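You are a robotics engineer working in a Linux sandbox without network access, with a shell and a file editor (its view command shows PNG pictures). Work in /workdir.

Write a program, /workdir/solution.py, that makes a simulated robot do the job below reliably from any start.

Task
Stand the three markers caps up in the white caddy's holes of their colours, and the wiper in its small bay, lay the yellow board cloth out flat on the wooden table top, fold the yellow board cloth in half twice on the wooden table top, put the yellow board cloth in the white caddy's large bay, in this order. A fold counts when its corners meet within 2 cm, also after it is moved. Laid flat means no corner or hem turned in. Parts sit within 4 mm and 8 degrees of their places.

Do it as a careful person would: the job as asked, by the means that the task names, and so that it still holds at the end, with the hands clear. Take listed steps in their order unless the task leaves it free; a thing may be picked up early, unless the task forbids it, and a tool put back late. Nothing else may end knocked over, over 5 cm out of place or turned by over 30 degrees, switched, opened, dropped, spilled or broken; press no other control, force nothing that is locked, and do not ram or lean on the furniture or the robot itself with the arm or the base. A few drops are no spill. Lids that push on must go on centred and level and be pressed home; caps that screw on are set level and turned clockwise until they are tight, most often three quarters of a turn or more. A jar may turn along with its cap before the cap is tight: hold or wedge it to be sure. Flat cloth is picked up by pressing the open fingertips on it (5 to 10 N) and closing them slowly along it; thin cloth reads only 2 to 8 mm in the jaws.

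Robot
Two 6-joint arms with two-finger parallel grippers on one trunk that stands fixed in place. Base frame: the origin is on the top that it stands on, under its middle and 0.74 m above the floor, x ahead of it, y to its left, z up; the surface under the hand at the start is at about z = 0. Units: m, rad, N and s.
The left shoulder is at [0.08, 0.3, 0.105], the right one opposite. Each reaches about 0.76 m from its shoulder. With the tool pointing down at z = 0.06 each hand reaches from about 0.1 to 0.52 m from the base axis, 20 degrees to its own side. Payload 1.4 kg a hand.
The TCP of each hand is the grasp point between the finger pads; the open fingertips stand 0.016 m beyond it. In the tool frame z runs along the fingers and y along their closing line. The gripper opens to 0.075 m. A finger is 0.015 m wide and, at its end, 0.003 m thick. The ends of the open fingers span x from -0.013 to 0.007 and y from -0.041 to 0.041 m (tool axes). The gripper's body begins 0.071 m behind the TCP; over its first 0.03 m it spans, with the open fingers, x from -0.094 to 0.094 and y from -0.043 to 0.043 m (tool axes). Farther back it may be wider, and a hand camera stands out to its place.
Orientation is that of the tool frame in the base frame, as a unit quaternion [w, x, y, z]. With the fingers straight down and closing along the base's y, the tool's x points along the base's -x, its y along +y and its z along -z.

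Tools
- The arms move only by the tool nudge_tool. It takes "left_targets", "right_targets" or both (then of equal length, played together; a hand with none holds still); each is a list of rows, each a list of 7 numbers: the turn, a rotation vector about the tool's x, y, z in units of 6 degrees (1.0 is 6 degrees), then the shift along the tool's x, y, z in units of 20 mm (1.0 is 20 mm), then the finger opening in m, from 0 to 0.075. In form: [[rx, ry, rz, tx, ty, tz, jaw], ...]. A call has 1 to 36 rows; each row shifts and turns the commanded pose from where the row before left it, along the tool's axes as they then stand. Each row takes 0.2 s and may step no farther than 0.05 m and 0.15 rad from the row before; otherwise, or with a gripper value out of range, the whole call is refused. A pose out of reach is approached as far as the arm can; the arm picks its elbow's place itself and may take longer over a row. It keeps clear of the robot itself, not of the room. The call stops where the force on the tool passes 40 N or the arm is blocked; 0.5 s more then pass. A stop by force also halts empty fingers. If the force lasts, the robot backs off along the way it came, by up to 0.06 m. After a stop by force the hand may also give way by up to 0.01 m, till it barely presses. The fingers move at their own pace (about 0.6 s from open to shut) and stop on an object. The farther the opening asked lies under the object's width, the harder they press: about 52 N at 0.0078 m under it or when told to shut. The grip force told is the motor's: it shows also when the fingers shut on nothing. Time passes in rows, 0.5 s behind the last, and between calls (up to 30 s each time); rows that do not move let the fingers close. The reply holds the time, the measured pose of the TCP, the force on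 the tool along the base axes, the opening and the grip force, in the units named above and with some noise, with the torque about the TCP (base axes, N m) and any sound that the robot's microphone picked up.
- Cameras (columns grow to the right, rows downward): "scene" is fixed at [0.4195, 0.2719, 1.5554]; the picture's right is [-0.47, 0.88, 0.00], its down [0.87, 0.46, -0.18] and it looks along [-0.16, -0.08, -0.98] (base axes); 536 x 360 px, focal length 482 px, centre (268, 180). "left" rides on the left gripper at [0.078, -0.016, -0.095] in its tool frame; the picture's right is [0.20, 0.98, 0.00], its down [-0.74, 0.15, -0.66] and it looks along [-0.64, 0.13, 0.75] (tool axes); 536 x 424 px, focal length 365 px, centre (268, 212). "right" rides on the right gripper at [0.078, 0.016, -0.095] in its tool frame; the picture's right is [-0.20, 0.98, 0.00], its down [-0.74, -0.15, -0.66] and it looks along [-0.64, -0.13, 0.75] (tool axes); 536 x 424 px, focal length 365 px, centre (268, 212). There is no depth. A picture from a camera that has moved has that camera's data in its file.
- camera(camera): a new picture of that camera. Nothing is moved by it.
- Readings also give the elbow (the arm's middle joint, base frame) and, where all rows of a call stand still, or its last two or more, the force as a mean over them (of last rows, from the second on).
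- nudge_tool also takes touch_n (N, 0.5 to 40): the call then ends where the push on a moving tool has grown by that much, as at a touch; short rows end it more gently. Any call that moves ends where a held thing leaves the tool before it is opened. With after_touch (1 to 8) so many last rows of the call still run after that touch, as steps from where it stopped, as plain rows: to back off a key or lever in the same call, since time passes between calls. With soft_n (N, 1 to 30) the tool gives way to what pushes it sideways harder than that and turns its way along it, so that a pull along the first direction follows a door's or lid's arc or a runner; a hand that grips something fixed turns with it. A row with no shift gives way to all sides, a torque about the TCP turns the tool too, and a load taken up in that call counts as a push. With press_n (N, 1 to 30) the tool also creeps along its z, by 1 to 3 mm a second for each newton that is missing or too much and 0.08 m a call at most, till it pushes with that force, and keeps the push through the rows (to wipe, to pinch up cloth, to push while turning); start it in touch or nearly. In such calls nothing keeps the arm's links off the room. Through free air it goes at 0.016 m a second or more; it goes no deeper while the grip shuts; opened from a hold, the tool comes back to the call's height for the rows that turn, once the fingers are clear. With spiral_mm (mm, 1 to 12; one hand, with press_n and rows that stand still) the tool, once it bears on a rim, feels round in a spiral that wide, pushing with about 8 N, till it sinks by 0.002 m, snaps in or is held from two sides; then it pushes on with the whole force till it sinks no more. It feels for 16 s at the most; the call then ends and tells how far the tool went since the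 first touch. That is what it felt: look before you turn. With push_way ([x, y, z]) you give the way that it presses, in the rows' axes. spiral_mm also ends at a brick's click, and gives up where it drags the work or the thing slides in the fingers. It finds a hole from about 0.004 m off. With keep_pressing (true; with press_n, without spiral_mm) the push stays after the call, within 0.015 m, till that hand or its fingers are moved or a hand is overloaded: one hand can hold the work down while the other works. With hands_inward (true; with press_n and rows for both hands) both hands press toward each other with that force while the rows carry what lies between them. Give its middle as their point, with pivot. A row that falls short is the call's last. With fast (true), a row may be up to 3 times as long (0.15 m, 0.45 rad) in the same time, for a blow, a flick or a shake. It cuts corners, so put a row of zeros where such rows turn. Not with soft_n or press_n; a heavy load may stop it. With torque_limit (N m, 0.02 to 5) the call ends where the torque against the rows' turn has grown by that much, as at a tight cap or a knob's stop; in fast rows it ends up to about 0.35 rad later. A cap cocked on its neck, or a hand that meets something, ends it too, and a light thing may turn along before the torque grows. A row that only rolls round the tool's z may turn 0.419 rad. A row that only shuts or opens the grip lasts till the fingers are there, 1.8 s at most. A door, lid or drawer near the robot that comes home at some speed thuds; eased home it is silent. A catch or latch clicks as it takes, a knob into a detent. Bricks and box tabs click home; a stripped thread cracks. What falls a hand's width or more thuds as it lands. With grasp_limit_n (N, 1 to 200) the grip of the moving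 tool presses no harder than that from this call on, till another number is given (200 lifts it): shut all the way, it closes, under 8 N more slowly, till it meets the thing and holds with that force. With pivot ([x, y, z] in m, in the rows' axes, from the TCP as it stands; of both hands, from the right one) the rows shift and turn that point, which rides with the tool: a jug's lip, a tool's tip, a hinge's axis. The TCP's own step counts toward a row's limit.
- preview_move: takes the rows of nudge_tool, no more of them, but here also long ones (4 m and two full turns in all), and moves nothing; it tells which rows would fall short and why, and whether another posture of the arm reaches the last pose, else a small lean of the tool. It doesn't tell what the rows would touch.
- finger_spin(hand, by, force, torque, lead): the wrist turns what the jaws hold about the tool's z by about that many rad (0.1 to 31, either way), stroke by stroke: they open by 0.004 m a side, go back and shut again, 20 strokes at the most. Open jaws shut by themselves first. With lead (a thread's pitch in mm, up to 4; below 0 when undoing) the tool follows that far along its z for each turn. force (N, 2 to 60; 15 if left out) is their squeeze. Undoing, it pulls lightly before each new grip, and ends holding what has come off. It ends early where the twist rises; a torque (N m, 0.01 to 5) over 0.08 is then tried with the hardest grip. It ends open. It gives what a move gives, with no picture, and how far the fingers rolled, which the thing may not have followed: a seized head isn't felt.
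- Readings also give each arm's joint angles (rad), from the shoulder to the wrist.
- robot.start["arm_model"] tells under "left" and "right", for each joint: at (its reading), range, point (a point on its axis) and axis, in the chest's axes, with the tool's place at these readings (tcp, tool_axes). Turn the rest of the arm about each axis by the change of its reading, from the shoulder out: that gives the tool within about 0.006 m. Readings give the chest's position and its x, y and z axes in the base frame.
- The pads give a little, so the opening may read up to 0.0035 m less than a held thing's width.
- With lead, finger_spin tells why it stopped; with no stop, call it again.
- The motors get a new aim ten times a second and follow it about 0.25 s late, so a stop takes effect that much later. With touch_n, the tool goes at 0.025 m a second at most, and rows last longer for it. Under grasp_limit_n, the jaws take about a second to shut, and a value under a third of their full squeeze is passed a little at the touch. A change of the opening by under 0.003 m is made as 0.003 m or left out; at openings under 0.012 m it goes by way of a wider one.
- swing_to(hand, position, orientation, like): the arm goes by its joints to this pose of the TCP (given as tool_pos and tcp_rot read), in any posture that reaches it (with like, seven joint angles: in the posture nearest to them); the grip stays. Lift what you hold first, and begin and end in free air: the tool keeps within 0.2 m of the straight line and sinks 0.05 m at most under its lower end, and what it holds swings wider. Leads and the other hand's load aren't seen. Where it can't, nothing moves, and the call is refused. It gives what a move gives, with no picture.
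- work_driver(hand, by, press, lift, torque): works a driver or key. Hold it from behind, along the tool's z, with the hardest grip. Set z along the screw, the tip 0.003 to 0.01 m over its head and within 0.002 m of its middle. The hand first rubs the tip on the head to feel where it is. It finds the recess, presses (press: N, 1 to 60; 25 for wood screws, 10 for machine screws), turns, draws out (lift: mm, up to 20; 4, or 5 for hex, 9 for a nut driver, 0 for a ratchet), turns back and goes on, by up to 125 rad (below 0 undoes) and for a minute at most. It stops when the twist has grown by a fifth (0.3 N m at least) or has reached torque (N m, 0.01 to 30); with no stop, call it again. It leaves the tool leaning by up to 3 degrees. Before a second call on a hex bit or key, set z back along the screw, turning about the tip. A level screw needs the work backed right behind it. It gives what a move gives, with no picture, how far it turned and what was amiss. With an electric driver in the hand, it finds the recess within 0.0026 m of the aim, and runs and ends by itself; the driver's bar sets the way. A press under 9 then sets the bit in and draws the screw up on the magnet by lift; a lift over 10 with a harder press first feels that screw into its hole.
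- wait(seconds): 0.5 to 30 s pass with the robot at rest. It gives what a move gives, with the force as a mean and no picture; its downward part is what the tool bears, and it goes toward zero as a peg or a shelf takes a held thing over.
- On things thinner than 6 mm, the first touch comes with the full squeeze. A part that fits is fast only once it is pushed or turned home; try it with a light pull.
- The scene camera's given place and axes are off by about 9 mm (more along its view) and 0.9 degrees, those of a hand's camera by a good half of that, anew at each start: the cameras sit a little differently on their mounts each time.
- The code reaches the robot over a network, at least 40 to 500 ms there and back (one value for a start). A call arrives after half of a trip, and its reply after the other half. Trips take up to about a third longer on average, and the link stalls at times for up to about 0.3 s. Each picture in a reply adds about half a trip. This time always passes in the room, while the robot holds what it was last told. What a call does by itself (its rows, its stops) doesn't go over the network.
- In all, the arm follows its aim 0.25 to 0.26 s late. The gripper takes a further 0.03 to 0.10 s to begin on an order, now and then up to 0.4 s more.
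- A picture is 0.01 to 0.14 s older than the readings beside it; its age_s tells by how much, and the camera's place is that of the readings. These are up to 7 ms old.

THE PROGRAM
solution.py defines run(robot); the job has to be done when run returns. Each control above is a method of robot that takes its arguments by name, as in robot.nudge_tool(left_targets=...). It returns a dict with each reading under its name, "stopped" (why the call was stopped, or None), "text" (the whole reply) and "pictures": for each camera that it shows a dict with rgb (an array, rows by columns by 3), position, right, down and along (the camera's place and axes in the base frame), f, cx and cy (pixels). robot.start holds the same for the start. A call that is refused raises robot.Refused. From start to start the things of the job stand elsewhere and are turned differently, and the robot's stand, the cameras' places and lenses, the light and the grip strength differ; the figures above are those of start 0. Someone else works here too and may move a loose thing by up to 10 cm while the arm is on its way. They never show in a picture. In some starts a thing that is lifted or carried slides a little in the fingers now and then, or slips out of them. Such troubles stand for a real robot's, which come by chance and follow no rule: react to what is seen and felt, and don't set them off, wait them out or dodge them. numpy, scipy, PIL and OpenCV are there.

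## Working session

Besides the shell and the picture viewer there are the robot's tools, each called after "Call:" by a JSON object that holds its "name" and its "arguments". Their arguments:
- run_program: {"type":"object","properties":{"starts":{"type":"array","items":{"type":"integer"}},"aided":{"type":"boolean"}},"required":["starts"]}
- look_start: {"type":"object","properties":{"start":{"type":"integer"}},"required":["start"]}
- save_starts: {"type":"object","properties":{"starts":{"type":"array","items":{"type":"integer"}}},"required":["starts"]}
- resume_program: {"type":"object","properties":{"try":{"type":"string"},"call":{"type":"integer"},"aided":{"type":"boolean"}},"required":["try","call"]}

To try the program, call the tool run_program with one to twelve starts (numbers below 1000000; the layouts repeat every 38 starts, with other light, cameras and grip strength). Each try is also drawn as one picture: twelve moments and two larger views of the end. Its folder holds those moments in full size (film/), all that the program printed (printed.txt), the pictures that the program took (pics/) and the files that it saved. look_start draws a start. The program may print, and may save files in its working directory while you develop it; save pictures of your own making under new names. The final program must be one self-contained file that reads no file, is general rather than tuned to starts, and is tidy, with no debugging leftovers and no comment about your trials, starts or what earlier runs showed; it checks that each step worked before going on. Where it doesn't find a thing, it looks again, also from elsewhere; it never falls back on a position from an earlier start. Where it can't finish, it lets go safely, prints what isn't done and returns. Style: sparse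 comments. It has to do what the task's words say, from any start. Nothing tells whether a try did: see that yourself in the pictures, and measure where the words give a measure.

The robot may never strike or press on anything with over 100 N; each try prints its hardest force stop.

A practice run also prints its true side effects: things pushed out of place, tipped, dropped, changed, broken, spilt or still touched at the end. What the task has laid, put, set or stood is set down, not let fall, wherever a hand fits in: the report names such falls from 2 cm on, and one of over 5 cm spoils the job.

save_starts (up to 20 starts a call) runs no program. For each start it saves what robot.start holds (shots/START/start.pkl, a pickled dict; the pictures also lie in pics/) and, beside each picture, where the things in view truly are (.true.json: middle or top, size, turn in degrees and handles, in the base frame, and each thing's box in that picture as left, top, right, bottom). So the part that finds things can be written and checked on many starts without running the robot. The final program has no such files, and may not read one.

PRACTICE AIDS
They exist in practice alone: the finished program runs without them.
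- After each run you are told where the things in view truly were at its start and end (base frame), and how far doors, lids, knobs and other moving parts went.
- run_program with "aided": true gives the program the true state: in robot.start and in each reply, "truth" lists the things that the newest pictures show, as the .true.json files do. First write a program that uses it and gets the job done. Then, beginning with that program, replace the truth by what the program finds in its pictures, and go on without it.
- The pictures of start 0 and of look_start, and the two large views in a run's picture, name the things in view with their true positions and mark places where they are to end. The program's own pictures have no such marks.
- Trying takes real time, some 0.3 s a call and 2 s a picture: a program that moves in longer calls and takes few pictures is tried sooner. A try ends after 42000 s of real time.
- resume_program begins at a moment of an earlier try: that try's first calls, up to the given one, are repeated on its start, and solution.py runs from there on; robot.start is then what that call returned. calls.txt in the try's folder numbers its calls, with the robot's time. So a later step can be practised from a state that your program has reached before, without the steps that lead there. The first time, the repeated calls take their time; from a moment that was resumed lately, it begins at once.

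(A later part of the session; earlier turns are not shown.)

```bash
cd /workdir && cat dev/t59.py && cat dev/exp_s5.py && cat dev/dbg.py dev/dbgc.py
```

```text
import re,glob,sys,numpy as np
from itertools import combinations
for d in sorted(glob.glob(f'runs/{sys.argv[1]}_start*')):
    L=open(d+'/log.txt').read().splitlines(); order=None; on=False
    for i,l in enumerate(L):
        if l.startswith('=='):
            on=l.split()[1] in('fold_once','fold_again','stow')
            if on: print(d[-2:],l[:25])
        m=re.match(r'\s*TRUTH (FLAT|RESULT \w+|dragged|closed|swing|hover) (.*)',l)
        if m and eval(m[2]):
            C=np.array(eval(m[2])[0])
            if m[1]=='FLAT':
                o=np.argsort(C[:,0]); order=sorted(o[:2],key=lambda k:-C[k,1])+sorted(o[2:],key=lambda k:C[k,1])
            if order is None or not(on or m[1]=='FLAT') or (m[1] in('closed','swing','hover') and len(sys.argv)<3): continue
            NL,NR,FR,FL=C[order]; f=lambda v:'%4d%4d%3d'%tuple(v)
            print('   %-17s NL%s NR%s FR%s FL%s'%(m[1],f(NL),f(NR),f(FR),f(FL)),'| NL-FL',f(NL-FL),'NR-FR',f(NR-FR),*(['| NL-NR',f(NL-NR),'FL-FR',f(FL-FR),'max %d'%max(np.linalg.norm(a-b) for a,b in combinations(C,2))] if abs(NL[1]-NR[1])<90 else []),'top %d'%(eval(m[2])[2]*1000))
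        if on and l.startswith('SCOOP'): s=eval(l[6:]); print('     scoop',s['arm'],'follow',s['follow'],'gap',s['true_gap'],'tilt',s['true_tilt'],'w',s['w'],s['held'])
        if on and ('DRAG' in l or 'cover' in l or '!!' in l): print('   ',l[:150])
import random, os
random.seed(os.urandom(8))
c = random.choice
BEGAN = time.time(); CAP = 68 * 60
try: VAR = variant()
except Exception: VAR = dict(h1=0.1, h2=0.045, stroke='after', stow=True, depth2=0.023)
PRESSED = {}
_grip = Body.grip
def grip(self, jaws, rows=1, **o):
    r = _grip(self, jaws, rows, **o)
    if 'press_n' in o and min(jaws.values()) > 0: PRESSED.update({a: (a.pose, a.width) for a in jaws})
    return r
Body.grip = grip
_pinch = Hands.pinch
def pinch(self, grasps, poses, follow):
    edges = {a: g.point for a, g in grasps.items()}
    _pinch(self, grasps, poses, follow)
    for a, g in grasps.items():
        P, w = PRESSED[a]; y = P[:3, 1] * np.sign(P[:3, 1] @ g.inward); tips = apply(P, FINGER_END)
        log('SCOOP', dict(kind=KIND[0], arm=a.side[0], n=COUNT['call'], depth=mm(g.jaw - g.gap), gap=mm(g.gap), tilt=round(float(np.degrees(g.tilt)), 1), follow=follow,
            io=round(float(g.inward @ unit(g.point - a.base)), 2), lean=int(np.degrees(np.arcsin(abs(P[2, 0])))), true_tilt=round(float(np.degrees(np.arcsin(y[2]))), 1),
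            true_gap=round(float((edges[a] - tips) @ g.inward + w / 2) * 1000, 1), z=round(float(tips[2]) * 1000, 1), w=round(a.width * 1000, 1), held=bool(holds_cloth(a))))
Hands.pinch = pinch
KIND = ['job']; LAST = [None]
for _n in ('unfurl', 'spread', 'smooth', 'fold_once', 'fold_again', 'stow', 'set_down'):
    spy(Cloth, _n, lambda s, *a, _n=_n: (KIND.__setitem__(0, _n), LAST.__setitem__(0, None)), lambda s, r, *a, _n=_n: LAST.__setitem__(0, _n))
def corners(bench):
    t = [t for t in bench.body.truth or [] if 'cloth' in t['name']]
    return np.array(t[0]['own_corners']) if t else None
_carry = Hands.carry
def carry(s, routes, *a):
    if KIND[0] in ('fold_once', 'fold_again') and all(map(holds_cloth, routes)):
        n = len(next(iter(routes.values())))
        for part in ((slice(0, 2), slice(2, None)) if n == 4 and KIND[0] == 'fold_again' else (slice(None),)):
            _carry(s, {arm: r[part] for arm, r in routes.items()}, *a)
            log('  SWING', KIND[0], [(a.side[0], s.bench.look(a).n, mm(tips_of(a)), mm(list(routes[a][part][-1][0]))) for a in routes]); T(s.bench, 'swing')
    else: _carry(s, routes, *a)
Hands.carry = carry
_fold_over = Cloth.fold_over
def fold_over(s, quad, side, grasps, z, peak):
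    peak = VAR['h1' if side == 0 else 'h2']; log('  PEAK', peak); _fold_over(s, quad, side, grasps, z, peak)
Cloth.fold_over = fold_over
def peek(hands, arms, tag):
    log('  PEEK', KIND[0], tag, [(a.side[0], hands.bench.look(a).n, mm(tips_of(a))) for a in arms]); T(hands.bench, tag)
spy(Hands, 'pat', None, lambda s, r, places, z: peek(s, places, 'patted'))
def stroke(cloth, corners, way, z):
    hands, body = cloth.hands, cloth.body
    for arm in corners: arm.jaw = 0.004
    for arc in ([(0.03, 0.04)], [(0.024, 0.026), (0.012, 0.012), (0, 0), (0, -0.001)]):
        hands.carry({arm: [(at_height(corner - 0.05 * out - (0.011 + back) * way, z + h), yaw_of(arm), tilt_of(arm)) for back, h in arc] for arm, (corner, out) in corners.items()}, 0.1)
    body.play({arm: [shifted(arm.read_pose, out * k) for k in (0, 0, 0, 0.01, 0.02, 0.03, 0.04, 0.05)] for arm, (_, out) in corners.items()}, press_n=2, push_way=unit(sum(-a.pose[2, :3] for a in corners)).tolist())
    body.play({arm: [shifted(arm.read_pose, k * UP) for k in (0.015, 0.03, 0.05)] for arm in corners}); peek(hands, corners, 'stroked')
_flatten = Cloth.flatten
def flatten(s, corners, way, z):
    peek(s.hands, corners, 'before')
    if KIND[0] == 'smooth' and VAR['stroke'] == 'first': stroke(s, corners, way, z)
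    _flatten(s, corners, way, z)
    if KIND[0] == 'smooth' and VAR['stroke'] == 'after': stroke(s, corners, way, z)
    if KIND[0] == 'fold_again':
        corner, out = corners[s.left]; s.hands.pat({s.left: (corner - 0.125 * out - 0.014 * way, unit(way - out))}, z)
Cloth.flatten = flatten
def closeups(cloth, points, tag):
    hands, body = cloth.hands, cloth.body
    for p in points:
        for arm in ([cloth.left, cloth.right] if p[1] < 0.08 else [cloth.left]):
            try:
                pose = arm.true_pose(hands.viewpoint(arm, p)); eye = (pose @ arm.mount)[:3, 3]; arm.jaw = JAW_OPEN
                body.travel({arm: shifted(pose, (p - eye) * 0.05 / eye[2])}); log('  CLOSEUP', tag, arm.side[0], hands.look(arm).n); T(cloth.bench, 'closeup')
            except Setback as e: log('  closeup', e)
    body.park(cloth.right)
_measure = Hands.measure
def measure(self, *a):
    cloth = CLOTH[0]; last, LAST[0], KIND[0] = LAST[0], None, 'job'; age = time.time() - BEGAN
    try: extras(self, cloth, last)
    except Exception: log(traceback.format_exc())
    if age > CAP - 360 and last not in ('smooth', 'fold_once', 'fold_again', 'stow') or age > CAP + 240: raise Failed('time')
    return _measure(self, *a)
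def extras(self, cloth, last):
    if last in ('fold_once', 'fold_again', 'stow'):
        S(self.bench, 'RESULT ' + last); C = corners(self.bench)
        if last == 'stow': VAR['stow'] = False
        if C is not None and last in ('fold_again', 'stow'): closeups(cloth, [at_height(C.mean(0), 0) + [-0.015, 0.015, 0]], last)
        if C is not None and last == 'fold_once' and np.ptp(C[:, 0]) < 0.08:
            order = np.argsort(C[:, 1]); middle = C.mean(0) - 0.07 * AHEAD
            closeups(cloth, [at_height(C[p].mean(0) + 0.015 * np.sign(middle - C[p[0]]), 0) for p in (order[:2], order[2:])], last)
Hands.measure = measure
Cloth.is_stowed = lambda s, o: False
_is_packet = Cloth.is_packet
Cloth.is_packet = lambda s, q: VAR['stow'] and _is_packet(s, q)
spy(Cloth, 'fold_once', lambda s, *a: S(s.bench, 'FLAT'))
CLOTH = []
spy(Cloth, 'put_away', lambda s, *a: CLOTH.append(s))
run = guarded(run)


import pickle, traceback, time
np.set_printoptions(linewidth=200, suppress=True, precision=4)
LOG = open('log.txt', 'w'); COUNT = dict(call=0, pic=0)
def log(*a): print(*a, file=LOG, flush=True)
_call = Body.call
def call(self, tool, **k):
    r = _call(self, tool, **k); COUNT['call'] += 1
    if tool == 'camera':
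        COUNT['pic'] += 1; self.truth = r.get('truth'); log(COUNT['call'], 'camera', k['camera'])
    else:
        arms = [a for a in (self.left, self.right) if a.side + '_targets' in k]
        log(COUNT['call'], 't%.1f' % r['clock'], *[f"{a.side[0]}{len(k[a.side+'_targets'])} {(a.position*1000).round(1)} w{a.width*1000:.1f} g{r[a.side+'_grasp_force']:.0f} f{r[a.side+'_wrist_force'][2]:.0f} roll{np.degrees(a.pose[2,1]):.1f}" for a in arms], {n: v for n, v in k.items() if 'targets' not in n} or '', (r['stopped'] or '')[:70], '|'.join(l for l in r['text'].splitlines() if 'sound' in l or 'short' in l))
    return r
Body.call = call
_look = Bench.look
VIEWS = []
def look(self, arm=None):
    v = _look(self, arm); v.n = COUNT['call']; v.fits = []
    VIEWS.append(dict(n=v.n, picture=v.picture, side=arm and arm.side, reply={k: x for k, x in self.body.reply.items() if k != 'pictures'}, camera=v.camera.pose, mount=arm and arm.mount, offsets=arm and arm.offsets, truth=self.body.truth, fits=v.fits, cast=self.casts['scene' if arm is None else arm.side]))
    return v
Bench.look = look
QUIET = []
def quiet(f):
    def g(view, *a, **k):
        QUIET.append(1); r = f(view, *a, **k); QUIET.pop()
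        if not QUIET: note(view, r)
        return r
    return g
def note(v, f):
    v.fits.append((f.model.__name__, f.camera.pose, f.pose, f.share))
    log('   fit', v.n, f.model.__name__, '%.2f' % f.share, f.count, (f.pose[:3, 3] * 1000).round(1), np.degrees(rotvec(f.pose[:3, :3])).round(1))
fit_caddy, held_marker = quiet(fit_caddy), quiet(held_marker)
_fit = Fit.__init__
def fit_init(self, sights, model, guess, spread, stages, pivot=None):
    _fit(self, sights, model, guess, spread, stages, pivot)
    v, c = sights[0]; self.model, self.camera = model, c
    if model is not ring_edges and hasattr(v, 'fits') and not QUIET:
        note(v, self)
Fit.__init__ = fit_init
_solve = Calibration.solve
def cal_solve(self):
    m = _solve(self); log('   cal', m.round(1), [np.degrees(a.offsets[:6]).round(1).tolist() for a in self.arms], (self.caddy[:3, 3] * 1000).round(1), len(self.tips)); return m
Calibration.solve = cal_solve
_miss = Body.miss
def miss(self, arm, goal):
    m = _miss(self, arm, goal); log('   miss %.1f dz %.1f' % (m * 1000, (arm.position[2] - goal[2, 3]) * 1000)); return m
Body.miss = miss
def save_state(bench, name='state.pkl'):
    robot, views = bench.body.robot, bench.views
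    bench.body.robot = None; bench.views = []
    pickle.dump(dict(call=COUNT['call'], casts=bench.casts, caddy=bench.caddy, colours=bench.hole_colours, posts=bench.body.posts, arms={a.side: vars(a) for a in (bench.left, bench.right)}), open(name, 'wb'))
    bench.body.robot, bench.views = robot, views
def guarded(f):
    def run(robot):
        try: f(robot)
        except Exception: print(traceback.format_exc()[-900:]); log(traceback.format_exc())
        pickle.dump(VIEWS, open('views.pkl', 'wb'))
    return run
def restore(robot, run, name='state.pkl'):
    S = pickle.load(open(f'/workdir/runs/{run}/{name}', 'rb')); now = robot.start
    first = pickle.load(open(f'/workdir/runs/{run}/start.pkl', 'rb')); pickle.dump(first, open('start.pkl', 'wb'))
    class Old: start = first
    bench = Bench(Old); bench.body.robot = robot
    for a in (bench.left, bench.right): vars(a).update(S['arms'][a.side]); a.offsets = np.r_[a.offsets, 0, 0, 0][:9]
    bench.casts, bench.caddy, bench.hole_colours, bench.body.posts = S['casts'], S['caddy'], S['colours'], S['posts']
    bench.body.call('wait', seconds=0.5); COUNT['call'] = S['call']; COUNT['call'] += 1
    return bench
def restore3(robot):
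    bench = restore(robot, '011_start3'); c = pickle.load(open('/workdir/dev/cal3.pkl', 'rb'))
    for a, (o, m) in zip((bench.left, bench.right), c): a.offsets, a.mount = np.r_[o, 0, 0, 0], m
    bench.caddy = c[2]; bench.body.posts = [at_height(p, 0.139) for p in apply(c[2], HOLES)]
    bench.casts['right'] = pickle.load(open('/workdir/runs/013_start3/views.pkl', 'rb'))[0]['cast']
    return bench
def T(bench, tag=''):
    t = [t for t in bench.body.truth or [] if 'cloth' in t['name']]
    log('  TRUTH', tag, t and [(np.array(t[0]['own_corners']) * 1000).astype(int).tolist(), t[0]['lies_open'], t[0]['top_z']])

def S(bench, tag=''):
    v = bench.look(); T(bench, tag); return v
def desc(c):
    return None if c is None else ((c.tip * 1000).astype(int)[:2], 'in', int(np.degrees(bearing(c.inward))), c.is_square)
def again(robot, run, name='state.pkl'):
    return restore(robot, run, name)
def variant():
    import fcntl
    with open('/workdir/dev/queue.txt', 'r+') as f:
        fcntl.flock(f, fcntl.LOCK_EX); lines = f.read().splitlines(); f.seek(0); f.truncate(); f.write('\n'.join(lines[1:]))
    log('VARIANT', lines[0], time.strftime('%H:%M:%S')); return eval('dict(%s)' % lines[0])
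def mm(x): return (np.array(x) * 1000).round().astype(int).tolist()
def spy(cls, name, before=None, after=None):
    f = getattr(cls, name)
    def g(self, *a, **k):
        if before: before(self, *a, **k)
        try: r = f(self, *a, **k)
        except Failed as e:
            if not hasattr(e, 'told'): e.told = 1; log('  !!', name, e)
            raise
        if after: after(self, r, *a, **k)
        return r
    setattr(cls, name, g)
def stage(name):
    def before(self, *a, **k):
        log('==', name, 'call', COUNT['call'], time.strftime('%H:%M:%S'))
        save_state(self.bench, 'state%d.pkl' % COUNT['call'])
        pickle.dump((name, getattr(self, 'spot', 0), getattr(self, 'table_edge', 0), [(type(x).__name__, vars(x)) if hasattr(x, '__dict__') else (None, x) for x in a if name != 'lay']), open('stage%d.pkl' % COUNT['call'], 'wb'))
    return before
for _n in ('unfurl', 'spread', 'lay', 'smooth', 'fold_once', 'fold_again', 'stow', 'set_down'): spy(Cloth, _n, stage(_n))
spy(Cloth, 'find_spot', None, lambda s, r: log('  spot', mm(s.spot), s.table_edge))
spy(Cloth, 'fold_over')
spy(Outline, 'cover', None, lambda s, r, *a: (T(BENCH[0], 'halfway'), log('  cover %.2f' % r)))
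spy(Hands, 'sight', None, lambda s, r, arm, c, *a: (log('  SIGHT', arm.side[0], COUNT['call'], 'tips', mm(tips_of(arm)), 'corner', mm(r), 'moved', mm(r - c)), T(s.bench, 'sight')))
def told_quad(s, q, *a): log('  quad %.2f' % q.share, mm(q.corners[:, :2]), mm(q.lengths), 'dents', mm(q.dents), 'blunts', mm(q.blunts), np.degrees(q.skews).astype(int))
spy(Outline, 'quad', None, told_quad)
spy(Hands, 'measure', None, lambda s, o, *a: (T(s.bench, 'measured'), log('  share %.2f' % o.share)))
spy(Hands, 'find_tip', None, lambda s, c, *a: (T(s.bench, 'tip'), log('  tip', desc(c))))
spy(Outline, 'edge', None, lambda s, p, near, *a: log('  sight', mm(near), p is not None and mm(p - near)))
_hanging_tip = hanging_tip
def hanging_tip(view, line):
    r = _hanging_tip(view, line); log('  hanging', mm(line), r and (mm(r[0]), mm(r[1]))); return r
spy(Hands, 'close_on', lambda s, arm, tip, best, jam: (T(s.bench, 'hang'), log('  close_on', mm(tip), int(np.degrees(best)))), lambda s, r, arm, *a: log('  closed_on', int(np.degrees(r)), 'lean', int(np.degrees(np.linalg.norm(tilt_of(arm)))), mm(arm.width)))
spy(Hands, 'hover', None, lambda s, r, *a: T(s.bench, 'hover'))
spy(Hands, 'catch', None, lambda s, r, arm, *a: (s.bench.look(arm), T(s.bench, 'caught')))
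spy(Hands, 'pinch', None, lambda s, r, grasps, *a, **k: ([s.bench.look(arm) for arm in grasps], T(s.bench, 'closed'), log('  pressed', [mm(g.point) for g in grasps.values()])) if PEEK else None)
spy(Hands, 'carry', None, lambda s, r, routes, *a: S(s.bench, 'high') if PEEK and max(tips_of(arm)[2] for arm in routes) > 0.25 else None); spy(Cloth, 'fold_again')
PEEK = True
for _n in ('pick_marker', 'move_marker', 'press_home', 'insert_marker', 'pick_wiper', 'seat_wiper', 'put_back'): spy(Parts, _n, stage(_n))
for _n in ('marker_stands', 'wiper_sits'): spy(Parts, _n, None, lambda s, r, *a: log('  check', r))
spy(Bench, 'survey'); spy(Bench, 'search'); spy(Cloth, 'put_away', stage('put_away'))
BENCH = []
_init = Bench.__init__
def bench_init(self, robot):
    _init(self, robot); BENCH[:] = [self]
    if robot.start['clock'] < 0.01: pickle.dump(robot.start, open('start.pkl', 'wb'))
Bench.__init__ = bench_init
def resume(robot, run, call):
    bench = restore(robot, run, 'state%d.pkl' % call); name, spot, edge, a = pickle.load(open(f'/workdir/runs/{run}/stage{call}.pkl', 'rb'))
    cloth = Cloth(bench); cloth.spot, cloth.table_edge = spot, edge
    def thaw(kind, x):
        if kind is None: return x
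        o = object.__new__(globals()[kind]); vars(o).update(x); return o
    return cloth, [thaw(*x) for x in a]
```

```bash
cd /workdir && cat dev/src/h_outline.py dev/src/i_hands.py
```

```text
CLOTH_SIDE = 0.295
TABLE = Plan((-0.05, 0.65), (-0.3, 0.9), 0.002)


def top_view(views, colours, z):
    """How like the colours each cell of the table is, and how far off the nearest camera that saw it was."""
    total, weights = 0, 1e-9
    for view in views:
        eye = view.camera.position
        weight = (TABLE.draw(view, view.clear, z) > 0.99) / ((TABLE.x - eye[0]) ** 2 + (TABLE.y - eye[1]) ** 2 + eye[2] ** 2) ** 4
        total = total + weight * TABLE.draw(view, np.max([view.likeness(colour) for colour in colours], 0), z)
        weights = weights + weight
    return total / weights, np.float32(weights ** -0.125)


class Corner:
    """A corner of the cloth's outline: its tip, the ways along its edges and into it, and where these edges would meet."""

    def __init__(self, tip, lines):
        self.tip, self.edges, self.apex = tip, [way for _, way in lines], crossing(lines)[0]
        self.inward = unit(sum(self.edges))
        self.is_square = abs(self.edges[0] @ self.edges[1]) < 0.35


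class Outline:
    """The cloth's outline on the table, pieced together from views."""

    def __init__(self, views, z=0.002):
        yellow, ranges = top_view(views, ["yellow"], z)
        self.mask = cv2.morphologyEx(np.uint8(yellow > 0.5), cv2.MORPH_OPEN, np.ones((3, 3), np.uint8))
        contours = cv2.findContours(cv2.morphologyEx(self.mask, cv2.MORPH_CLOSE, np.ones((7, 7), np.uint8)),
                                    cv2.RETR_EXTERNAL, cv2.CHAIN_APPROX_NONE)[0]
        cells = max(contours, key=cv2.contourArea)[:, 0] if contours else np.zeros((1, 2), np.int32)
        self.share = cv2.contourArea(cells) * (TABLE.step / CLOTH_SIDE) ** 2
        self.found = self.share > 0.015
        cells = ndimage.gaussian_filter1d(cells.astype(float), 1.0, axis=0, mode="wrap")
        closed = np.r_[cells, cells[:1]]
        lengths = np.r_[0, np.cumsum(np.linalg.norm(np.diff(closed, axis=0), axis=1))]
        cells = np.stack([np.interp(np.arange(0, lengths[-1] + 1e-6, 1.0), lengths, column) for column in closed.T], 1)
        self.points = np.c_[TABLE.to_table(cells), np.zeros(len(cells))]
        self.ranges = sample(cv2.dilate(ranges, np.ones((5, 5), np.uint8)), cells, 10.0)
        self.seen = self.ranges < 2

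    def stretch(self, index, steps):
        return (index + steps) % len(self.points)

    def inward(self, index):
        behind, ahead = self.points[self.stretch(index, np.array([-12, 12]))]
        return unit(np.cross(ahead - behind, UP))

    def corner(self, index, steps=range(3, 20)):
        lines = []
        for sign in (-1, 1):
            points = self.points[self.stretch(index, sign * np.array(steps))]
            way = np.linalg.svd(points - points.mean(0), full_matrices=False)[2][0]
            lines.append((points.mean(0), way * np.sign(way @ (points[-1] - points[0]))))
        return Corner(self.points[index], lines)

    def tip(self, way):
        """The corner that reaches farthest this way, or None if it is not in sight."""
        index = int(np.argmax(self.points @ way))
        return self.corner(index) if self.found and self.seen[self.stretch(index, np.arange(-4, 5))].all() else None

    def edge(self, near, inward, radius=0.03):
        """Where the outline crosses the line that runs inward through this point, or None."""
        offsets = self.points[self.seen] - at_height(near, 0)
        along = offsets[(np.abs(offsets @ np.cross(UP, inward)) < 0.012) & (np.abs(offsets @ inward) < radius)] @ inward
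        return at_height(near, 0) + inward * np.median(along) if self.found and len(along) > 2 else None

    def cover(self, quad, side, width):
        """How much of the band along this side of the quad is covered."""
        ends = quad.corners[[side, side - 3]]
        band = np.zeros_like(self.mask)
        cv2.fillPoly(band, [np.int32(TABLE.to_cells(np.r_[ends, ends[::-1] + width * quad.inward[side]]))], 1)
        return np.sum(band * self.mask) / band.sum()

    def quad(self, ahead):
        """The four outermost corners, for sides that run about along and across this way."""
        angle = rad(cv2.minAreaRect(np.float32(self.points[:, :2] * 1000))[2])
        ahead = heading(bearing(ahead) + wrap(angle - bearing(ahead), np.pi / 2))
        return Quad(self, [int(np.argmax(self.points @ (x * ahead + y * np.cross(UP, ahead))))
                           for x, y in ((-1, 1), (-1, -1), (1, -1), (1, 1))])


def cloth_middle(view):
    outline = Outline([view])
    return outline.points.mean(0) if outline.share > 0.06 else None


class Quad:
    """Corners: near left, near right, far right, far left. Side k runs from corner k to the next one."""

    def __init__(self, outline, indices):
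        ends, self.share = [outline.corner(index, range(4, 25)) for index in indices], outline.share
        self.corners = np.array([end.apex if end.is_square and distance(end.apex, end.tip) < 0.015 else end.tip for end in ends])
        self.blunts = np.array([distance(outline.corner(index, range(12, 36)).apex, outline.points[index]) for index in indices])
        sides = np.roll(self.corners, -1, 0) - self.corners
        self.lengths = np.linalg.norm(sides, axis=1)
        self.along = sides / (self.lengths[:, None] + 1e-9)
        self.inward = np.cross(UP, self.along)
        self.skews = np.abs(np.arcsin((self.along * np.roll(self.along, 1, 0)).sum(1).clip(-1, 1)))
        depths = np.abs(((outline.points[:, None] - self.corners) * self.inward).sum(2))
        self.dents = np.array([depths[depths.argmin(1) == k, k].max(initial=0) for k in range(4)])

    def on_side(self, k, inset):
        """The point of side k that is this far from its first corner or, below zero, from its second one."""
        return self.corners[(k + (inset < 0)) % 4] + self.along[k] * inset

    def measures(self, depth, width, slack, dent):
        """Whether it is a rectangle of this size."""
        return (np.abs(self.lengths - [width, depth, width, depth]).max() < slack and self.dents.max() < dent
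                and self.skews.max() < rad(10))


FINGER_END = np.array([0.003, 0, TIP])
UPRIGHT = STILL = np.zeros(3)
WRIST_TURN = rad(102)
BACKED = frame([0, 0, -0.03], np.eye(3))


def tips_of(arm):
    return apply(arm.pose, FINGER_END)


def tilt_of(arm):
    """The turn that takes an upright hand to this one the shortest way."""
    fingers = arm.pose[:3, 2]
    return unit(np.cross(-UP, fingers)) * np.arccos(np.clip(-fingers[2], -1, 1))


def yaw_of(arm):
    return bearing(-rot(-tilt_of(arm)) @ arm.pose[:3, 0])


def toward(way, angle):
    """The tilt that swings the fingertips this way."""
    return np.cross(way, UP) * angle


def with_tips_at(point, axes):
    return frame(point - axes @ FINGER_END, axes)


def holds_cloth(arm):
    return arm.jaw == 0 and arm.width > 0.00015 and arm.squeeze > 4


def hanging_tip(view, line):
    """Where the lowest point of the hanging cloth is seen, as far off as this upright line, and how wide the cloth looks
    just above it; or None. Cloth seen at a glancing angle is as pale as wood, so only what is above the horizon counts."""
    camera = view.camera
    way, rays = at_height(line - camera.position, 0), camera.rays(np.dstack(np.indices(view.clear.shape)[::-1]))
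    points = camera.position + rays * (way @ way / np.maximum(rays @ way, 1e-6))[..., None]
    aside = (points - line) @ np.cross(UP, unit(way))
    zone = (view.clear > 0.5) & (np.abs(aside) < 0.13) & (points[..., 2] > camera.position[2] - 0.004)
    labels, count = ndimage.label(zone & (view.likeness("yellowish") > 0.5))
    cloth = (labels > 0) & (np.bincount(labels[view.likeness("yellow") > 0.5], minlength=count + 1)[labels] >= 30)
    if not cloth.any():
        return None
    points, aside = points[cloth], aside[cloth]
    lowest = points[:, 2].argmin()
    band = (np.abs(points[:, 2] - points[lowest, 2] - 0.018) < 0.002) & (np.abs(aside - aside[lowest]) < 0.04)
    return points[lowest], np.ptp(aside[band]) if band.any() else 0.0


def edge_on(sights):
    """The yaw along which a flap looks narrowest, from ways that it was seen along and its widths."""
    yaws = rad(np.arange(0, 180, 5))
    shapes = np.abs(np.sin(yaws[:, None] - [bearing(way) for _, way, _ in sights])) + 0.15
    return yaws[np.argmax(shapes @ [width for *_, width in sights] / np.linalg.norm(shapes, axis=1))]


class Grasp:
    """Where to take the cloth: across a point of its outline, closing along the way inward. One fingertip comes down
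    on the table, a gap before the outline, the other one so deep on the cloth. With no yaw given it may close askew."""

    def __init__(self, point, inward, depth=0.021, gap=0.008, tilt=rad(2.8), yaw=None, lean=0.0):
        self.point, self.inward, self.yaw, self.lean = point, inward, yaw, lean
        self.jaw, self.gap, self.tilt = depth + gap, gap, tilt

    def poses(self, arm):
        out, is_free = unit(self.point - arm.base), self.yaw is None
        wanted = bearing(out) if is_free else self.yaw
        options = (product((0, 15, -15, 30, -30, 45, -45), (0, 5, -5, 10, -10, 15, 20, 25, -15, -20), (0, 180)) if is_free
                   else product((0, 10, -10, 20, -20), range(0, 25, 4), [0]))
        for turn, lean, flip in rad(sorted(options, key=lambda option: np.abs(option) @ [1.5, 1.2, 0.1])):
            inward = rot(turn * UP) @ self.inward
            yaw = wanted + wrap(bearing(inward) + np.pi / 2 - wanted, np.pi) + flip
            axes = rot(toward(inward, self.tilt)) @ pointing(UP, yaw, self.lean + lean)[:3, :3]
            yield with_tips_at(self.point - inward * self.gap + axes[:, 1] * np.sign(axes[:, 1] @ inward) * self.jaw / 2, axes)


def first_in_reach(arm, poses, margin):
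    """The first of these grasps that the hand can hover over, press down in and lift."""
    for pose in poses:
        joints = arm.solve(pose @ BACKED, margin=margin)
        if joints is not None and all(arm.solve(shifted(pose, z * UP), joints, margin) is not None for z in (-0.003, 0.014)):
            return pose
    raise Setback(f"the {arm.side} hand cannot reach the cloth")


class Hands:
    """Looks at, pinches and carries cloth."""

    def __init__(self, bench):
        self.bench, self.body = bench, bench.body
        self.left, self.right = bench.left, bench.right

    def postures(self, arm, rows):
        """Joint readings for rows of fingertip position, yaw and tilt, leaning outward by as little more as it takes."""
        route, lean = [arm.joints], 0.0
        for row in rows:
            out, axes = unit(at_height(row, 0) - arm.base), rot(row[4:]) @ pointing(UP, row[3])[:3, :3]
            for lean in np.arange(max(lean - rad(7.5), 0), rad(116), rad(2.5)):
                joints = arm.solve(with_tips_at(row[:3], rot(toward(out, lean)) @ axes), route[-1], 0.06)
                if joints is not None:
                    break
            else:
                raise Setback(f"the {arm.side} hand cannot reach {np.round(row[:3], 2)}")
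            route.append(joints)
        return route

    def carry(self, routes, speed=0.15):
        """Moves the fingertips in straight lines through each arm's list of (point, yaw, tilt)."""
        stops = {arm: np.array([np.hstack(stop) for stop in [(tips_of(arm), yaw_of(arm), tilt_of(arm))] + route])
                 for arm, route in routes.items()}
        counts = np.max([np.linalg.norm(np.diff(rows[:, :3], axis=0), axis=1) for rows in stops.values()], 0) // 0.03 + 1
        joints = {}
        for arm, rows in stops.items():
            out = np.array([bearing(row[:3] - arm.base) for row in rows])
            rows[:, 3] = out + wrap(rows[:, 3] - out)
            rows[1:, 3] = np.clip(rows[:, 3], out - WRIST_TURN, out + WRIST_TURN)[1:]
            joints[arm] = self.postures(arm, np.concatenate([np.linspace(a, b, int(count) + 1)[1:]
                                                             for a, b, count in zip(rows, rows[1:], counts)]))
        holding, done = [arm for arm in routes if holds_cloth(arm)], 0
        for _ in range(3):
            stopped = self.body.follow({arm: route[min(done + 1, len(route) - 1):] for arm, route in joints.items()}, speed)
            if not all(map(holds_cloth, holding)):
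                raise Setback("the cloth slipped out")
            if not stopped:
                return
            done = int(np.argmin(sum(np.linalg.norm(np.subtract(route, arm.joints), axis=1) for arm, route in joints.items())))
        raise Setback(stopped)

    def shift(self, arms, step):
        self.carry({arm: [(tips_of(arm) + step, yaw_of(arm), tilt_of(arm))] for arm in arms})

    def let_go(self, arms, jaw=0.04, aside=STILL):
        """Opens the jaws and lifts the hands. Moving aside meanwhile gives a hem room to spring flat."""
        self.body.grip({arm: 0.013 if aside.any() else jaw for arm in arms})
        for arm in arms:
            arm.jaw = jaw
        if aside.any():
            self.shift(arms, aside)
        self.shift(arms, 0.05 * UP + aside)

    def pat(self, places, z):
        """Presses down cloth that stands up. The fingertips reach each arm's point in an arc, going the given way."""
        for arm in places:
            arm.jaw = 0.004
        for arc in ([(0.03, 0.04)], [(0.024, 0.026), (0.012, 0.012), (0, 0), (0, -0.005)], [(0, 0.03)]):
            self.carry({arm: [(at_height(point - way * back, z + height), yaw_of(arm), tilt_of(arm)) for back, height in arc]
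                        for arm, (point, way) in places.items()}, 0.1)

    def sight(self, arm, corner, way, out, z):
        """Where a corner that points this way and outward truly is, as far as the hand's camera shows it."""
        outline = Outline([self.look(arm)], z)
        hem, tip = outline.edge(corner - 0.024 * out, -way, 0.045), outline.tip(way + out)
        if hem is not None:
            corner = corner + way * ((hem - corner) @ way)
        if tip is not None and distance(tip.tip, corner) < 0.025:
            corner = corner + out * ((tip.tip - corner) @ out + 0.002)
        return corner

    def scoop(self, grasps, z=0.002, follow=0.0):
        """Takes the cloth; a hand that has closed on nothing tries again, a little deeper."""
        missed = grasps
        for _ in range(3):
            poses = self.hover(missed, z)
            self.pinch(missed, poses, follow)
            missed = {arm: grasp for arm, grasp in grasps.items() if not holds_cloth(arm)}
            if not missed:
                return
            for grasp in missed.values():
                grasp.jaw += 0.004
        raise Setback("the fingers closed on nothing")

    def hover(self, grasps, z):
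        """Brings the open hands over their grasps and looks where the outline is. Returns the poses to press in."""
        for arm, grasp in grasps.items():
            arm.jaw = grasp.jaw
        self.body.travel({arm: first_in_reach(arm, grasp.poses(arm), 0.04) @ BACKED for arm, grasp in grasps.items()})
        poses = {}
        for arm, grasp in grasps.items():
            grasp.point = Outline([self.look(arm)], z).edge(grasp.point, grasp.inward)
            if grasp.point is None:
                raise Setback("the cloth has moved")
            axes = arm.pose[:3, :3]
            poses[arm] = first_in_reach(arm, sorted(grasp.poses(arm), key=lambda pose: distance(pose[:3, :3], axes)), 0.0)
        return poses

    def pinch(self, grasps, poses, follow):
        """Presses the open fingertips down, closes them slowly, following inward meanwhile if asked, and lifts them a little."""
        body = self.body
        body.glide({arm: [shifted(pose, 0.01 * UP), shifted(pose, -0.003 * UP)] for arm, pose in poses.items()}, 0.07)
        press = dict(press_n=6, push_way=unit(sum(-pose[2, :3] for pose in poses.values())).tolist())
        body.grip({arm: arm.jaw for arm in poses}, 2, **press)
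        for arm, grasp in grasps.items():
            grasp.point = at_height(tips_of(arm), 0) + grasp.inward * ((grasp.point - tips_of(arm)) @ grasp.inward)
        shares = np.arange(1, 5) / 4 if follow else np.ones(1)
        stopped = body.play({arm: [shifted(arm.read_pose, grasp.inward * share * follow) for share in shares]
                             for arm, grasp in grasps.items()}, np.r_[1 - 0.8 * shares[:-1], 0], **press)
        for _ in range(3):
            stopped = stopped and body.grip({arm: 0.0 for arm in poses}, 2, **press)
        # Pressing leaves the aim far under the table top; a call of its own brings it back.
        lift = ((0.012, 0), (0.024, 0.002), (0.034, 0.007))
        body.play({arm: [shifted(arm.read_pose, height * UP + slack * grasp.inward * (not follow)) for height, slack in lift]
                   for arm, grasp in grasps.items()})

    def catch(self, arm, top):
        """Takes the lowest corner of the cloth that hangs from this point, with the jaws along its faces."""
        tip, out, sights, jammed = top - 0.35 * UP, bearing(top - arm.base), {}, np.inf
        arm.jaw = JAW_OPEN
        for count, turn in enumerate(rad([-25, 10, 45, 10] * 4)):
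            self.body.travel({arm: arm.within_reach(pointing(tip - 0.125 * heading(out + turn) + 0.025 * UP, out + turn, rad(75)))})
            view = self.look(arm)
            eye, seen, miss = view.camera.position, hanging_tip(view, tip), np.inf
            if seen is None or seen[0][2] < eye[2]:
                tip = tip + 0.07 * UP if seen is None else seen[0] - 0.04 * UP
            else:
                sights[turn] = (eye, unit(seen[0] - eye), seen[1])
                tip, miss = crossing([sight[:2] for sight in sights.values()]) if len(sights) > 1 else (seen[0], np.inf)
            tip = np.clip(tip, top - [0.08, 0.08, 0.42], top + [0.08, 0.08, -0.2])
            if len(sights) == 3 and miss < 0.006 + 0.0006 * count:
                jammed, sights = self.close_on(arm, tip, edge_on(sights.values()), jammed), {}
                if holds_cloth(arm):
                    return
        raise Setback("the hanging corner was not caught")

    def close_on(self, arm, tip, best, jammed):
        """Shuts the jaws on the hanging tip, along a yaw near the best one, which it returns. The hand comes from below,
        so that it pushes nothing aside, and lets go unless it holds the tip flat."""
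        options = product(bearing(tip - arm.base) + rad(np.arange(-55, 61, 5)), rad([116, 110, 104, 98, 90]))
        for yaw, lean in sorted(options, key=lambda way: abs(wrap(way[0] - best, np.pi)) - 2 * way[1] + (abs(way[0] - jammed) < 0.6)):
            axes = pointing(UP, yaw, lean)[:3, :3]
            grasp = frame(tip - axes @ [0.003, 0, 0], axes)
            back = shifted(grasp, -0.1 * heading(yaw) - 0.015 * UP)
            postures = (arm.solve(pose, margin=0.06) for pose in (grasp, back))
            if apply(back, HAND_POINTS)[:, 2].min() > 0.065 and all(
                    joints is not None and self.body.gap(self.left.joints, joints) > ARM_GAP for joints in postures):
                self.body.travel({arm: back})
                self.body.go(arm, grasp, speed=0.08)
                self.body.play({arm: [arm.read_pose] * 4}, [0.75, 0.5, 0.25, 0])
                if not holds_cloth(arm) or arm.width > 0.0045:
                    self.body.grip({arm: JAW_OPEN})
                    self.body.go(arm, back)
                return yaw
        raise Setback("the hanging corner is out of reach")

    def look(self, arm=None):
        view = self.bench.look(arm)
        for other in (self.left, self.right):
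            if other is not arm:
                view.hide(other.skeleton(other.joints), 0.055)
        return view

    def viewpoint(self, arm, point):
        """Joint readings that have the point in the upper half of the picture, clear of the fingers."""
        out, near = bearing(point - arm.base), 0.215 - distance(point[:2], arm.base[:2])
        yaw = out - np.sign(arm.base[1]) * rad(75) * (near > 0)
        for lean in rad(np.arange(0, 60, 3)):
            pose = pointing(0.125 * UP, yaw, lean)
            eye = pose @ arm.mount
            ray = eye[:3, :3] @ [0, -0.28, 1]
            pose = shifted(pose, at_height(point - eye[:3, 3] + ray * eye[2, 3] / ray[2], 0) + max(near, 0) * heading(out))
            joints = arm.solve(self.body.over_posts(pose), margin=0.04)
            if joints is not None:
                return joints
        raise Setback(f"the {arm.side} hand cannot look at {np.round(point, 2)}")

    def look_at(self, points):
        """A view of each arm's point."""
        postures = {arm: self.viewpoint(arm, point) for arm, point in points.items()}
        if len(points) > 1 and self.body.gap(postures[self.left], postures[self.right]) < ARM_GAP:
            return [view for arm in points for view in self.look_at({arm: points[arm]})]
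        for arm in points:
            arm.jaw = JAW_OPEN
        self.body.travel(postures)
        return [self.look(arm) for arm in points]

    def look_around(self, points, divide=0.08):
        """Views of all the points, each by the arm on its side of the divide."""
        queues = {self.left: [p for p in points if p[1] > divide], self.right: [p for p in points if p[1] <= divide]}
        views = []
        while any(queues.values()):
            views += self.look_at({arm: queue.pop(0) for arm, queue in queues.items() if queue})
        return views

    def measure(self, points, z=0.002, divide=0.08):
        """The cloth's whole outline. The looks begin at these points."""
        views, visited = self.look_around(points, divide), list(points)
        if not views or not Outline(views).found:
            self.look()
            self.bench.views = self.bench.views[:1]
            visited.append(self.bench.search("cloth", cloth_middle, ["yellow"]))
            views += self.look_around(visited[-1:], divide)
        for _ in range(5):
            outline = Outline(views, z)
            blind = outline.points[outline.ranges > 0.4]
            novelty = np.linalg.norm(blind[:, None] - visited, axis=2).min(1)
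            if len(blind) < 12 or novelty.max() < 0.05:
                break
            visited.append(blind[np.argsort(novelty)[len(blind) * 3 // 4]])
            views += self.look_around(visited[-1:], divide)
        return Outline(views, z)

    def find_tip(self, arm, way, near):
        """The corner of the cloth that reaches farthest this way."""
        views = []
        for _ in range(5):
            views += self.look_at({arm: near})
            outline = Outline(views)
            corner = outline.tip(way)
            if corner is not None and distance(corner.tip, near) < 0.05:
                return corner
            near = outline.points[np.argmax(outline.points @ way)] if outline.found else near - 0.08 * way
        raise Setback("no corner was found")
```

```bash
cd /workdir && cat dev/src/j_cloth.py dev/src/k_main.py
```

```text
AHEAD, LEFT = heading(0), heading(np.pi / 2)
HEM_INSET, HEM_LEAN, OVERHANG = 0.045, rad(17), 0.017
PASSES = 24


def square_at(middle, depth=CLOTH_SIDE, width=CLOTH_SIDE):
    return [middle + AHEAD * x * depth / 2 + LEFT * y * width / 2 for x, y in ((-1, 1), (-1, -1), (1, -1), (1, 1))]


class Cloth:
    """Spreads, folds and stows the cloth."""

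    def __init__(self, bench):
        self.bench, self.body, self.hands = bench, bench.body, Hands(bench)
        self.left, self.right = bench.left, bench.right
        self.spot, self.table_edge, self.setbacks, self.shares = None, None, 0, []
        self.sides = cycle(rad([0, -50, 40]))

    def find_spot(self):
        """Picks the free place, before both arms and at the table's far edge, where the cloth is to lie."""
        views = self.hands.look_at({self.left: np.array([0.42, 0.2, 0]), self.right: np.array([0.3, -0.06, 0])})
        bare, ranges = top_view(views, ["wood", "yellow"], 0.0)
        blocked = cv2.morphologyEx(np.uint8((bare < 0.5) & (ranges < 2)), cv2.MORPH_OPEN, np.ones((5, 5), np.uint8)) > 0
        beyond = np.where(blocked & (TABLE.x > 0.35), TABLE.x, 0.5).min(1)
        self.table_edge = float(np.median(beyond[np.abs(TABLE.y[:, 0] - 0.15) < 0.1]))
        x = self.table_edge - 0.017 - CLOTH_SIDE / 2
        clutter = TABLE.y[blocked & (np.abs(TABLE.x - x) < CLOTH_SIDE / 2) & (TABLE.y < 0.02)]
        self.spot = np.array([x, max(0.1, clutter.max(initial=-1) + 0.012 + CLOTH_SIDE / 2), 0])

    def lay(self, span, turning, aside=0.0, draw=0.025):
        """Lets the cloth hang from both hands and draws it over the table's edge onto its spot; from higher up, it comes nearer."""
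        hands, left, right, (x, y, _) = self.hands, self.left, self.right, self.spot + aside * LEFT
        start, line = (tips_of(left) + tips_of(right)) / 2, bearing(tips_of(left) - tips_of(right))
        yaws = {arm: yaw_of(arm) + (np.pi / 2 - line) * (arm in turning) for arm in (left, right)}
        out, near = self.table_edge + 0.055, x - CLOTH_SIDE / 2 + 0.018
        span = max(span, 0.175)
        lean = HEM_LEAN + 3.5 * max(0.205 - span, 0)

        def abreast(*middles):
            return {arm: [(middle + sign * LEFT * span / 2, yaws[arm], toward(-sign * LEFT, lean)) for middle in middles]
                    for arm, sign in ((left, 1), (right, -1))}

        halfway = heading((line + np.pi / 2) / 2) * span / 2
        lifts = {arm: [(at_height(start + sign * halfway, 0.16), yaw_of(arm), toward(-sign * unit(halfway), lean))]
                 for arm, sign in ((left, 1), (right, -1))}
        hands.carry({arm: lifts[arm] + route for arm, route in abreast((0.42, y, 0.34), (out, y, 0.34)).items()}, 0.2)
        hands.carry(abreast((out, y, 0.17), (near + max(0.055 - draw, 0), y, draw), (near, y, 0.012)), 0.2)
        hands.let_go([left, right], 0.034, -0.008 * AHEAD)

    def first_hold(self, outline, way):
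        """A grasp on the outline, toward this way but within easy reach and away from the markers."""
        points = outline.points
        reach = np.linalg.norm(points - self.left.base, axis=1)
        flaws = [0.17 - reach, reach - 0.42, points[:, 0] - self.table_edge + 0.03]
        flaws += [0.17 - np.linalg.norm(points[:, :2] - post[:2], axis=1) for post in self.body.posts]
        best = int(np.argmax(points @ way))
        steps = np.abs(wrap(np.arange(len(points)) - best - 40 * (outline.share > 0.45), len(points)))
        index = int(np.argmin(steps * TABLE.step + 10 * np.maximum(flaws, 0).sum(0)))
        return Grasp(points[index], outline.inward(index), 0.028, tilt=rad(3.5))

    def unfurl(self, outline):
        """Hung from any point, the cloth ends in a corner; hung from both of them, in a corner next to that one."""
        hands, left, right, (x, y, _) = self.hands, self.left, self.right, self.spot
        self.body.park(right)
        hands.scoop({left: self.first_hold(outline, heading(next(self.sides)))})
        top = self.spot + [0.025, 0, 0.6]
        hands.carry({left: [(at_height(tips_of(left), 0.25), yaw_of(left), UPRIGHT), (top, bearing(top - left.base), UPRIGHT)]}, 0.22)
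        hands.catch(right, tips_of(left))
        reach, out = heading(rad(80)) * min(distance(tips_of(left), tips_of(right)) - 0.03, 0.3) / 2, self.table_edge + 0.07
        for middles in ([(x + 0.1, y + 0.07, 0.34), (out, y + 0.06, 0.32)], [(out, y + 0.06, 0.16), (x - 0.11, y + 0.08, 0.03)]):
            hands.carry({left: [(middle + reach, 0.0, UPRIGHT) for middle in middles],
                         right: [(middle - reach, rad(80), toward(heading(1.2), rad(25))) for middle in middles]}, 0.2)
        hands.let_go([left])
        third = hands.find_tip(left, np.cross(unit(reach), UP), np.array([x + 0.08, y + 0.04, 0]))
        hem = max(third.edges, key=lambda edge: edge @ (tips_of(right) - third.tip))
        hands.scoop({left: Grasp(third.tip + 0.04 * hem, unit(third.inward - hem * (third.inward @ hem)))})
        self.lay(min(distance(tips_of(left), tips_of(right)) + 0.01, CLOTH_SIDE - 0.07), [left], 0.015, 0.09)

    def hem_grasps(self, quad, side, *how):
        """Both hands on the near or the far hem, away from its corners so that these stay flat."""
        return {arm: Grasp(quad.on_side(side, sign * HEM_INSET), quad.inward[side], *how, yaw=bearing(sign * quad.along[side]), lean=HEM_LEAN)
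                for arm, sign in ((self.left, 1 - side), (self.right, side - 1))}

    def spread(self, outline, quad):
        """Lays the cloth anew from its better hem or, if it is bunched or that doesn't help, from scratch."""
        flaws = {side: abs(quad.lengths[side] - CLOTH_SIDE) + quad.dents[side] + 0.01 * (side == 0) for side in (0, 2)}
        side = sorted(flaws, key=flaws.get)[self.setbacks // 2 % 2]
        needed = min(self.shares[-1] + 0.03, 0.9) if self.shares else 0.52
        if quad.share > needed and flaws[side] < 0.07 and self.setbacks < 4 and len(self.shares) < 5:
            self.hands.scoop(self.hem_grasps(quad, side))
            self.lay(max(distance(tips_of(self.left), tips_of(self.right)), min(quad.lengths[side], CLOTH_SIDE) - 2 * HEM_INSET),
                     [self.left, self.right])
            self.shares.append(quad.share)
        else:
            self.shares = []
            self.unfurl(outline)

    def flatten(self, corners, way, z):
        """Presses flat the marks that the fingers have left in a hem, then its corners. Each arm has a corner and the way out to it."""
        self.hands.pat({arm: (corner - HEM_INSET * out - 0.011 * way, way) for arm, (corner, out) in corners.items()}, z)
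        self.hands.pat({arm: (corner - 0.011 * (out + way), unit(out + way)) for arm, (corner, out) in corners.items()}, z)

    def smooth(self, quad):
        grasps = self.hem_grasps(quad, 0)
        self.left.jaw = self.right.jaw = 0.004
        self.body.travel({arm: first_in_reach(arm, grasp.poses(arm), 0.04) @ BACKED for arm, grasp in grasps.items()})
        self.flatten({self.left: (quad.corners[0], -quad.along[0]), self.right: (quad.corners[1], quad.along[0])}, -quad.inward[0], 0.002)

    def fold_over(self, quad, side, grasps, z, peak):
        """Lays this side on the opposite one. The hem comes to lie beyond the fingertips, which stop short by that."""
        hands, way, along = self.hands, unit(quad.inward[side] - quad.inward[side - 2]), -quad.along[side - 2]
        hands.scoop(grasps, z)
        insets = {arm: (grasp.point - quad.corners[side + (arm is self.right)]) @ quad.along[side] for arm, grasp in grasps.items()}
        outs = {arm: -along * np.sign(inset) for arm, inset in insets.items()}
        corners = {arm: quad.corners[side - 1 - (arm is self.right)] for arm in grasps}
        yaws = {arm: yaw_of(arm) for arm in grasps}

        def swing(*places):
            ends = {arm: corners[arm] + along * insets[arm] - way * OVERHANG for arm in grasps}
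            hands.carry({arm: [(grasp.point + (ends[arm] - grasp.point) * share + min(height, peak) * UP, yaws[arm], toward(-outs[arm], grasp.lean))
                               for share, height in places] for arm, grasp in grasps.items()}, 0.13)

        swing((0.12, 0.04), (0.25, 0.072), (0.5, 0.1), (0.72, 0.078))
        if len(grasps) == 1 and Outline([hands.look()], z).cover(quad, side, 0.055) > 0.15:
            swing((0.5, 0.1), (0.27, 0.07), (0.1, 0.03), (0.06, 0.011))
            hands.let_go(list(grasps), aside=-0.012 * way)
            raise Setback("a layer was left behind")
        for places in ([(0.95, 0.033), (1.0, 0.011)], [(1.0, 0.011)]):
            corners = {arm: hands.sight(arm, corners[arm], way, outs[arm], z) for arm in grasps}
            swing(*places)
        hands.let_go(list(grasps), aside=0.012 * way)
        self.flatten({arm: (corners[arm], outs[arm]) for arm in grasps}, way, 2 * z)

    def fold_once(self, quad):
        """Lays the near half on the far half."""
        self.shares = []
        self.fold_over(quad, 0, self.hem_grasps(quad, 0, 0.016, 0.009), 0.002, 0.1)

    def fold_again(self, strip):
        """Lays the left half on the right half."""
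        self.body.park(self.right)
        self.fold_over(strip, 3, {self.left: Grasp(strip.on_side(3, 0.068), strip.inward[3], 0.023, tilt=rad(4.7))}, 0.004, 0.045)

    def stow(self, packet):
        """Draws the folded cloth by its spine over the rim and into the bay."""
        hands, arm = self.hands, self.left
        self.bench.caddy_in(self.bench.look_over(arm, apply(self.bench.caddy, LARGE_BAY), back=0.13))
        bay, across = apply(self.bench.caddy, LARGE_BAY * [1, 1, 0]), self.bench.caddy[:3, 1]
        hands.scoop({arm: Grasp(packet.on_side(3, packet.lengths[3] / 2), packet.inward[3], 0.025, 0.011, rad(9))}, 0.008, 0.01)
        way = across * np.sign(across[1])
        yaw = yaw_of(arm) + wrap(bearing(way) - bearing(-packet.inward[3]))
        first = (tips_of(arm) + 0.03 * UP - 0.02 * packet.inward[3], yaw_of(arm), UPRIGHT)
        hands.carry({arm: [first] + [(bay + way * s + z * UP, yaw, UPRIGHT) for s, z in ((-0.25, 0.04), (-0.13, 0.06), (-0.03, 0.06))]})
        hands.carry({arm: [(bay + way * s + z * UP, yaw, UPRIGHT) for s, z in ((0.035, 0.04), (0.059, 0.018))]}, 0.08)
        hands.let_go([arm], 0.03)
        return bay

    def is_stowed(self, outline):
        inside = apply(inverse(self.bench.caddy), outline.points) - LARGE_BAY
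        return outline.share > 0.18 and np.abs(inside[:, :2]).max() < BAY_HALF + 0.008

    def set_down(self):
        """Draws whatever is still held onto the table and takes the hands off it."""
        arms = [self.left, self.right]
        high = [arm for arm in arms if arm.jaw == 0 and tips_of(arm)[2] > 0.07]
        with suppress(Setback):
            if len(high) == 1:
                self.body.park(self.right if self.left in high else self.left)
        if high:
            middle = np.mean([tips_of(arm) for arm in high], 0)
            places = {arm: self.spot + 0.8 * at_height(tips_of(arm) - middle, 0) for arm in high}
            ends = {arm: np.array([max(place[0] - 0.1, 0.21), place[1], 0.04]) for arm, place in places.items()}
            try:
                self.hands.carry({arm: [(point, yaw_of(arm), UPRIGHT) for point in (at_height(places[arm], middle[2]), ends[arm])] for arm in high})
            except Setback:
                with suppress(Setback):
                    self.body.travel({arm: arm.within_reach(pointing(end + TIP * UP, bearing(end - arm.base))) for arm, end in ends.items()}, 0.15)
        with suppress(Setback):
            self.hands.let_go(arms)

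    def put_away(self):
        """Measures the cloth, takes the step that its shape calls for, and so on till it lies folded in the bay."""
        half, looks, folds, is_smooth = CLOTH_SIDE / 2, [], 0, False
        self.find_spot()
        for _ in range(PASSES):
            try:
                outline = self.hands.measure(looks, (0.002, 0.004, 0.008)[folds], -0.1 if folds else 0.08)
                quad = outline.quad(AHEAD)
                looks = square_at(self.spot - 0.03 * AHEAD, 0.23, 0.26)
                if folds == 2 and self.is_stowed(outline):
                    return
                if folds == 2 and self.is_packet(quad) and self.setbacks < 4:
                    looks = [self.stow(quad)]
                elif folds and quad.measures(half, CLOTH_SIDE, 0.025, 0.025) and self.setbacks < 4:
                    self.fold_again(quad)
                    folds, looks = 2, [quad.corners[2] - 0.07 * AHEAD + 0.04 * LEFT]
                elif is_smooth and self.is_flat(quad) and self.is_handy(quad):
                    self.fold_once(quad)
                    folds, looks = 1, list(quad.corners[2:] - 0.08 * AHEAD)
                elif not is_smooth and self.is_open(quad) and self.is_handy(quad):
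                    is_smooth = True
                    self.smooth(quad)
                else:
                    folds, is_smooth = 0, False
                    self.spread(outline, quad)
                self.setbacks = 0
            except Setback:
                self.setbacks += 1
                self.set_down()
        raise Failed("the cloth could not be folded and put away")

    def is_packet(self, quad):
        return quad.measures(CLOTH_SIDE / 2, CLOTH_SIDE / 2, 0.03, 0.025)

    def is_open(self, quad):
        return quad.measures(CLOTH_SIDE, CLOTH_SIDE, 0.045, 0.03) and quad.share > 0.92

    def is_flat(self, quad):
        return quad.measures(CLOTH_SIDE, CLOTH_SIDE, 0.03, 0.022) and quad.share > 0.92 and quad.blunts.max() < 0.02

    def is_handy(self, quad):
        xs = quad.corners[:, 0]
        return np.abs(quad.corners - square_at(self.spot)).max() < 0.065 and xs.min() > 0.166 and xs.max() < self.table_edge + 0.012


def run(robot):
    bench = Bench(robot)
    parts, cloth = Parts(bench), Cloth(bench)
    steps = {"standing the markers in their holes": lambda: [parts.stand_marker(colour) for colour in bench.hole_colours[::-1]],
             "putting the wiper in its bay": parts.stow_wiper,
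             "spreading, folding and stowing the cloth": cloth.put_away}
    try:
        bench.survey()
        for name in list(steps):
            steps[name]()
            del steps[name]
    except (Failed, robot.Refused) as error:
        print(f"Stopped: {error}. Not done: {'; '.join(steps)}.")
        with suppress(Failed, robot.Refused):
            parts.put_back()
            cloth.set_down()
    with suppress(Failed, robot.Refused):
        bench.body.park(bench.left, bench.right)
```

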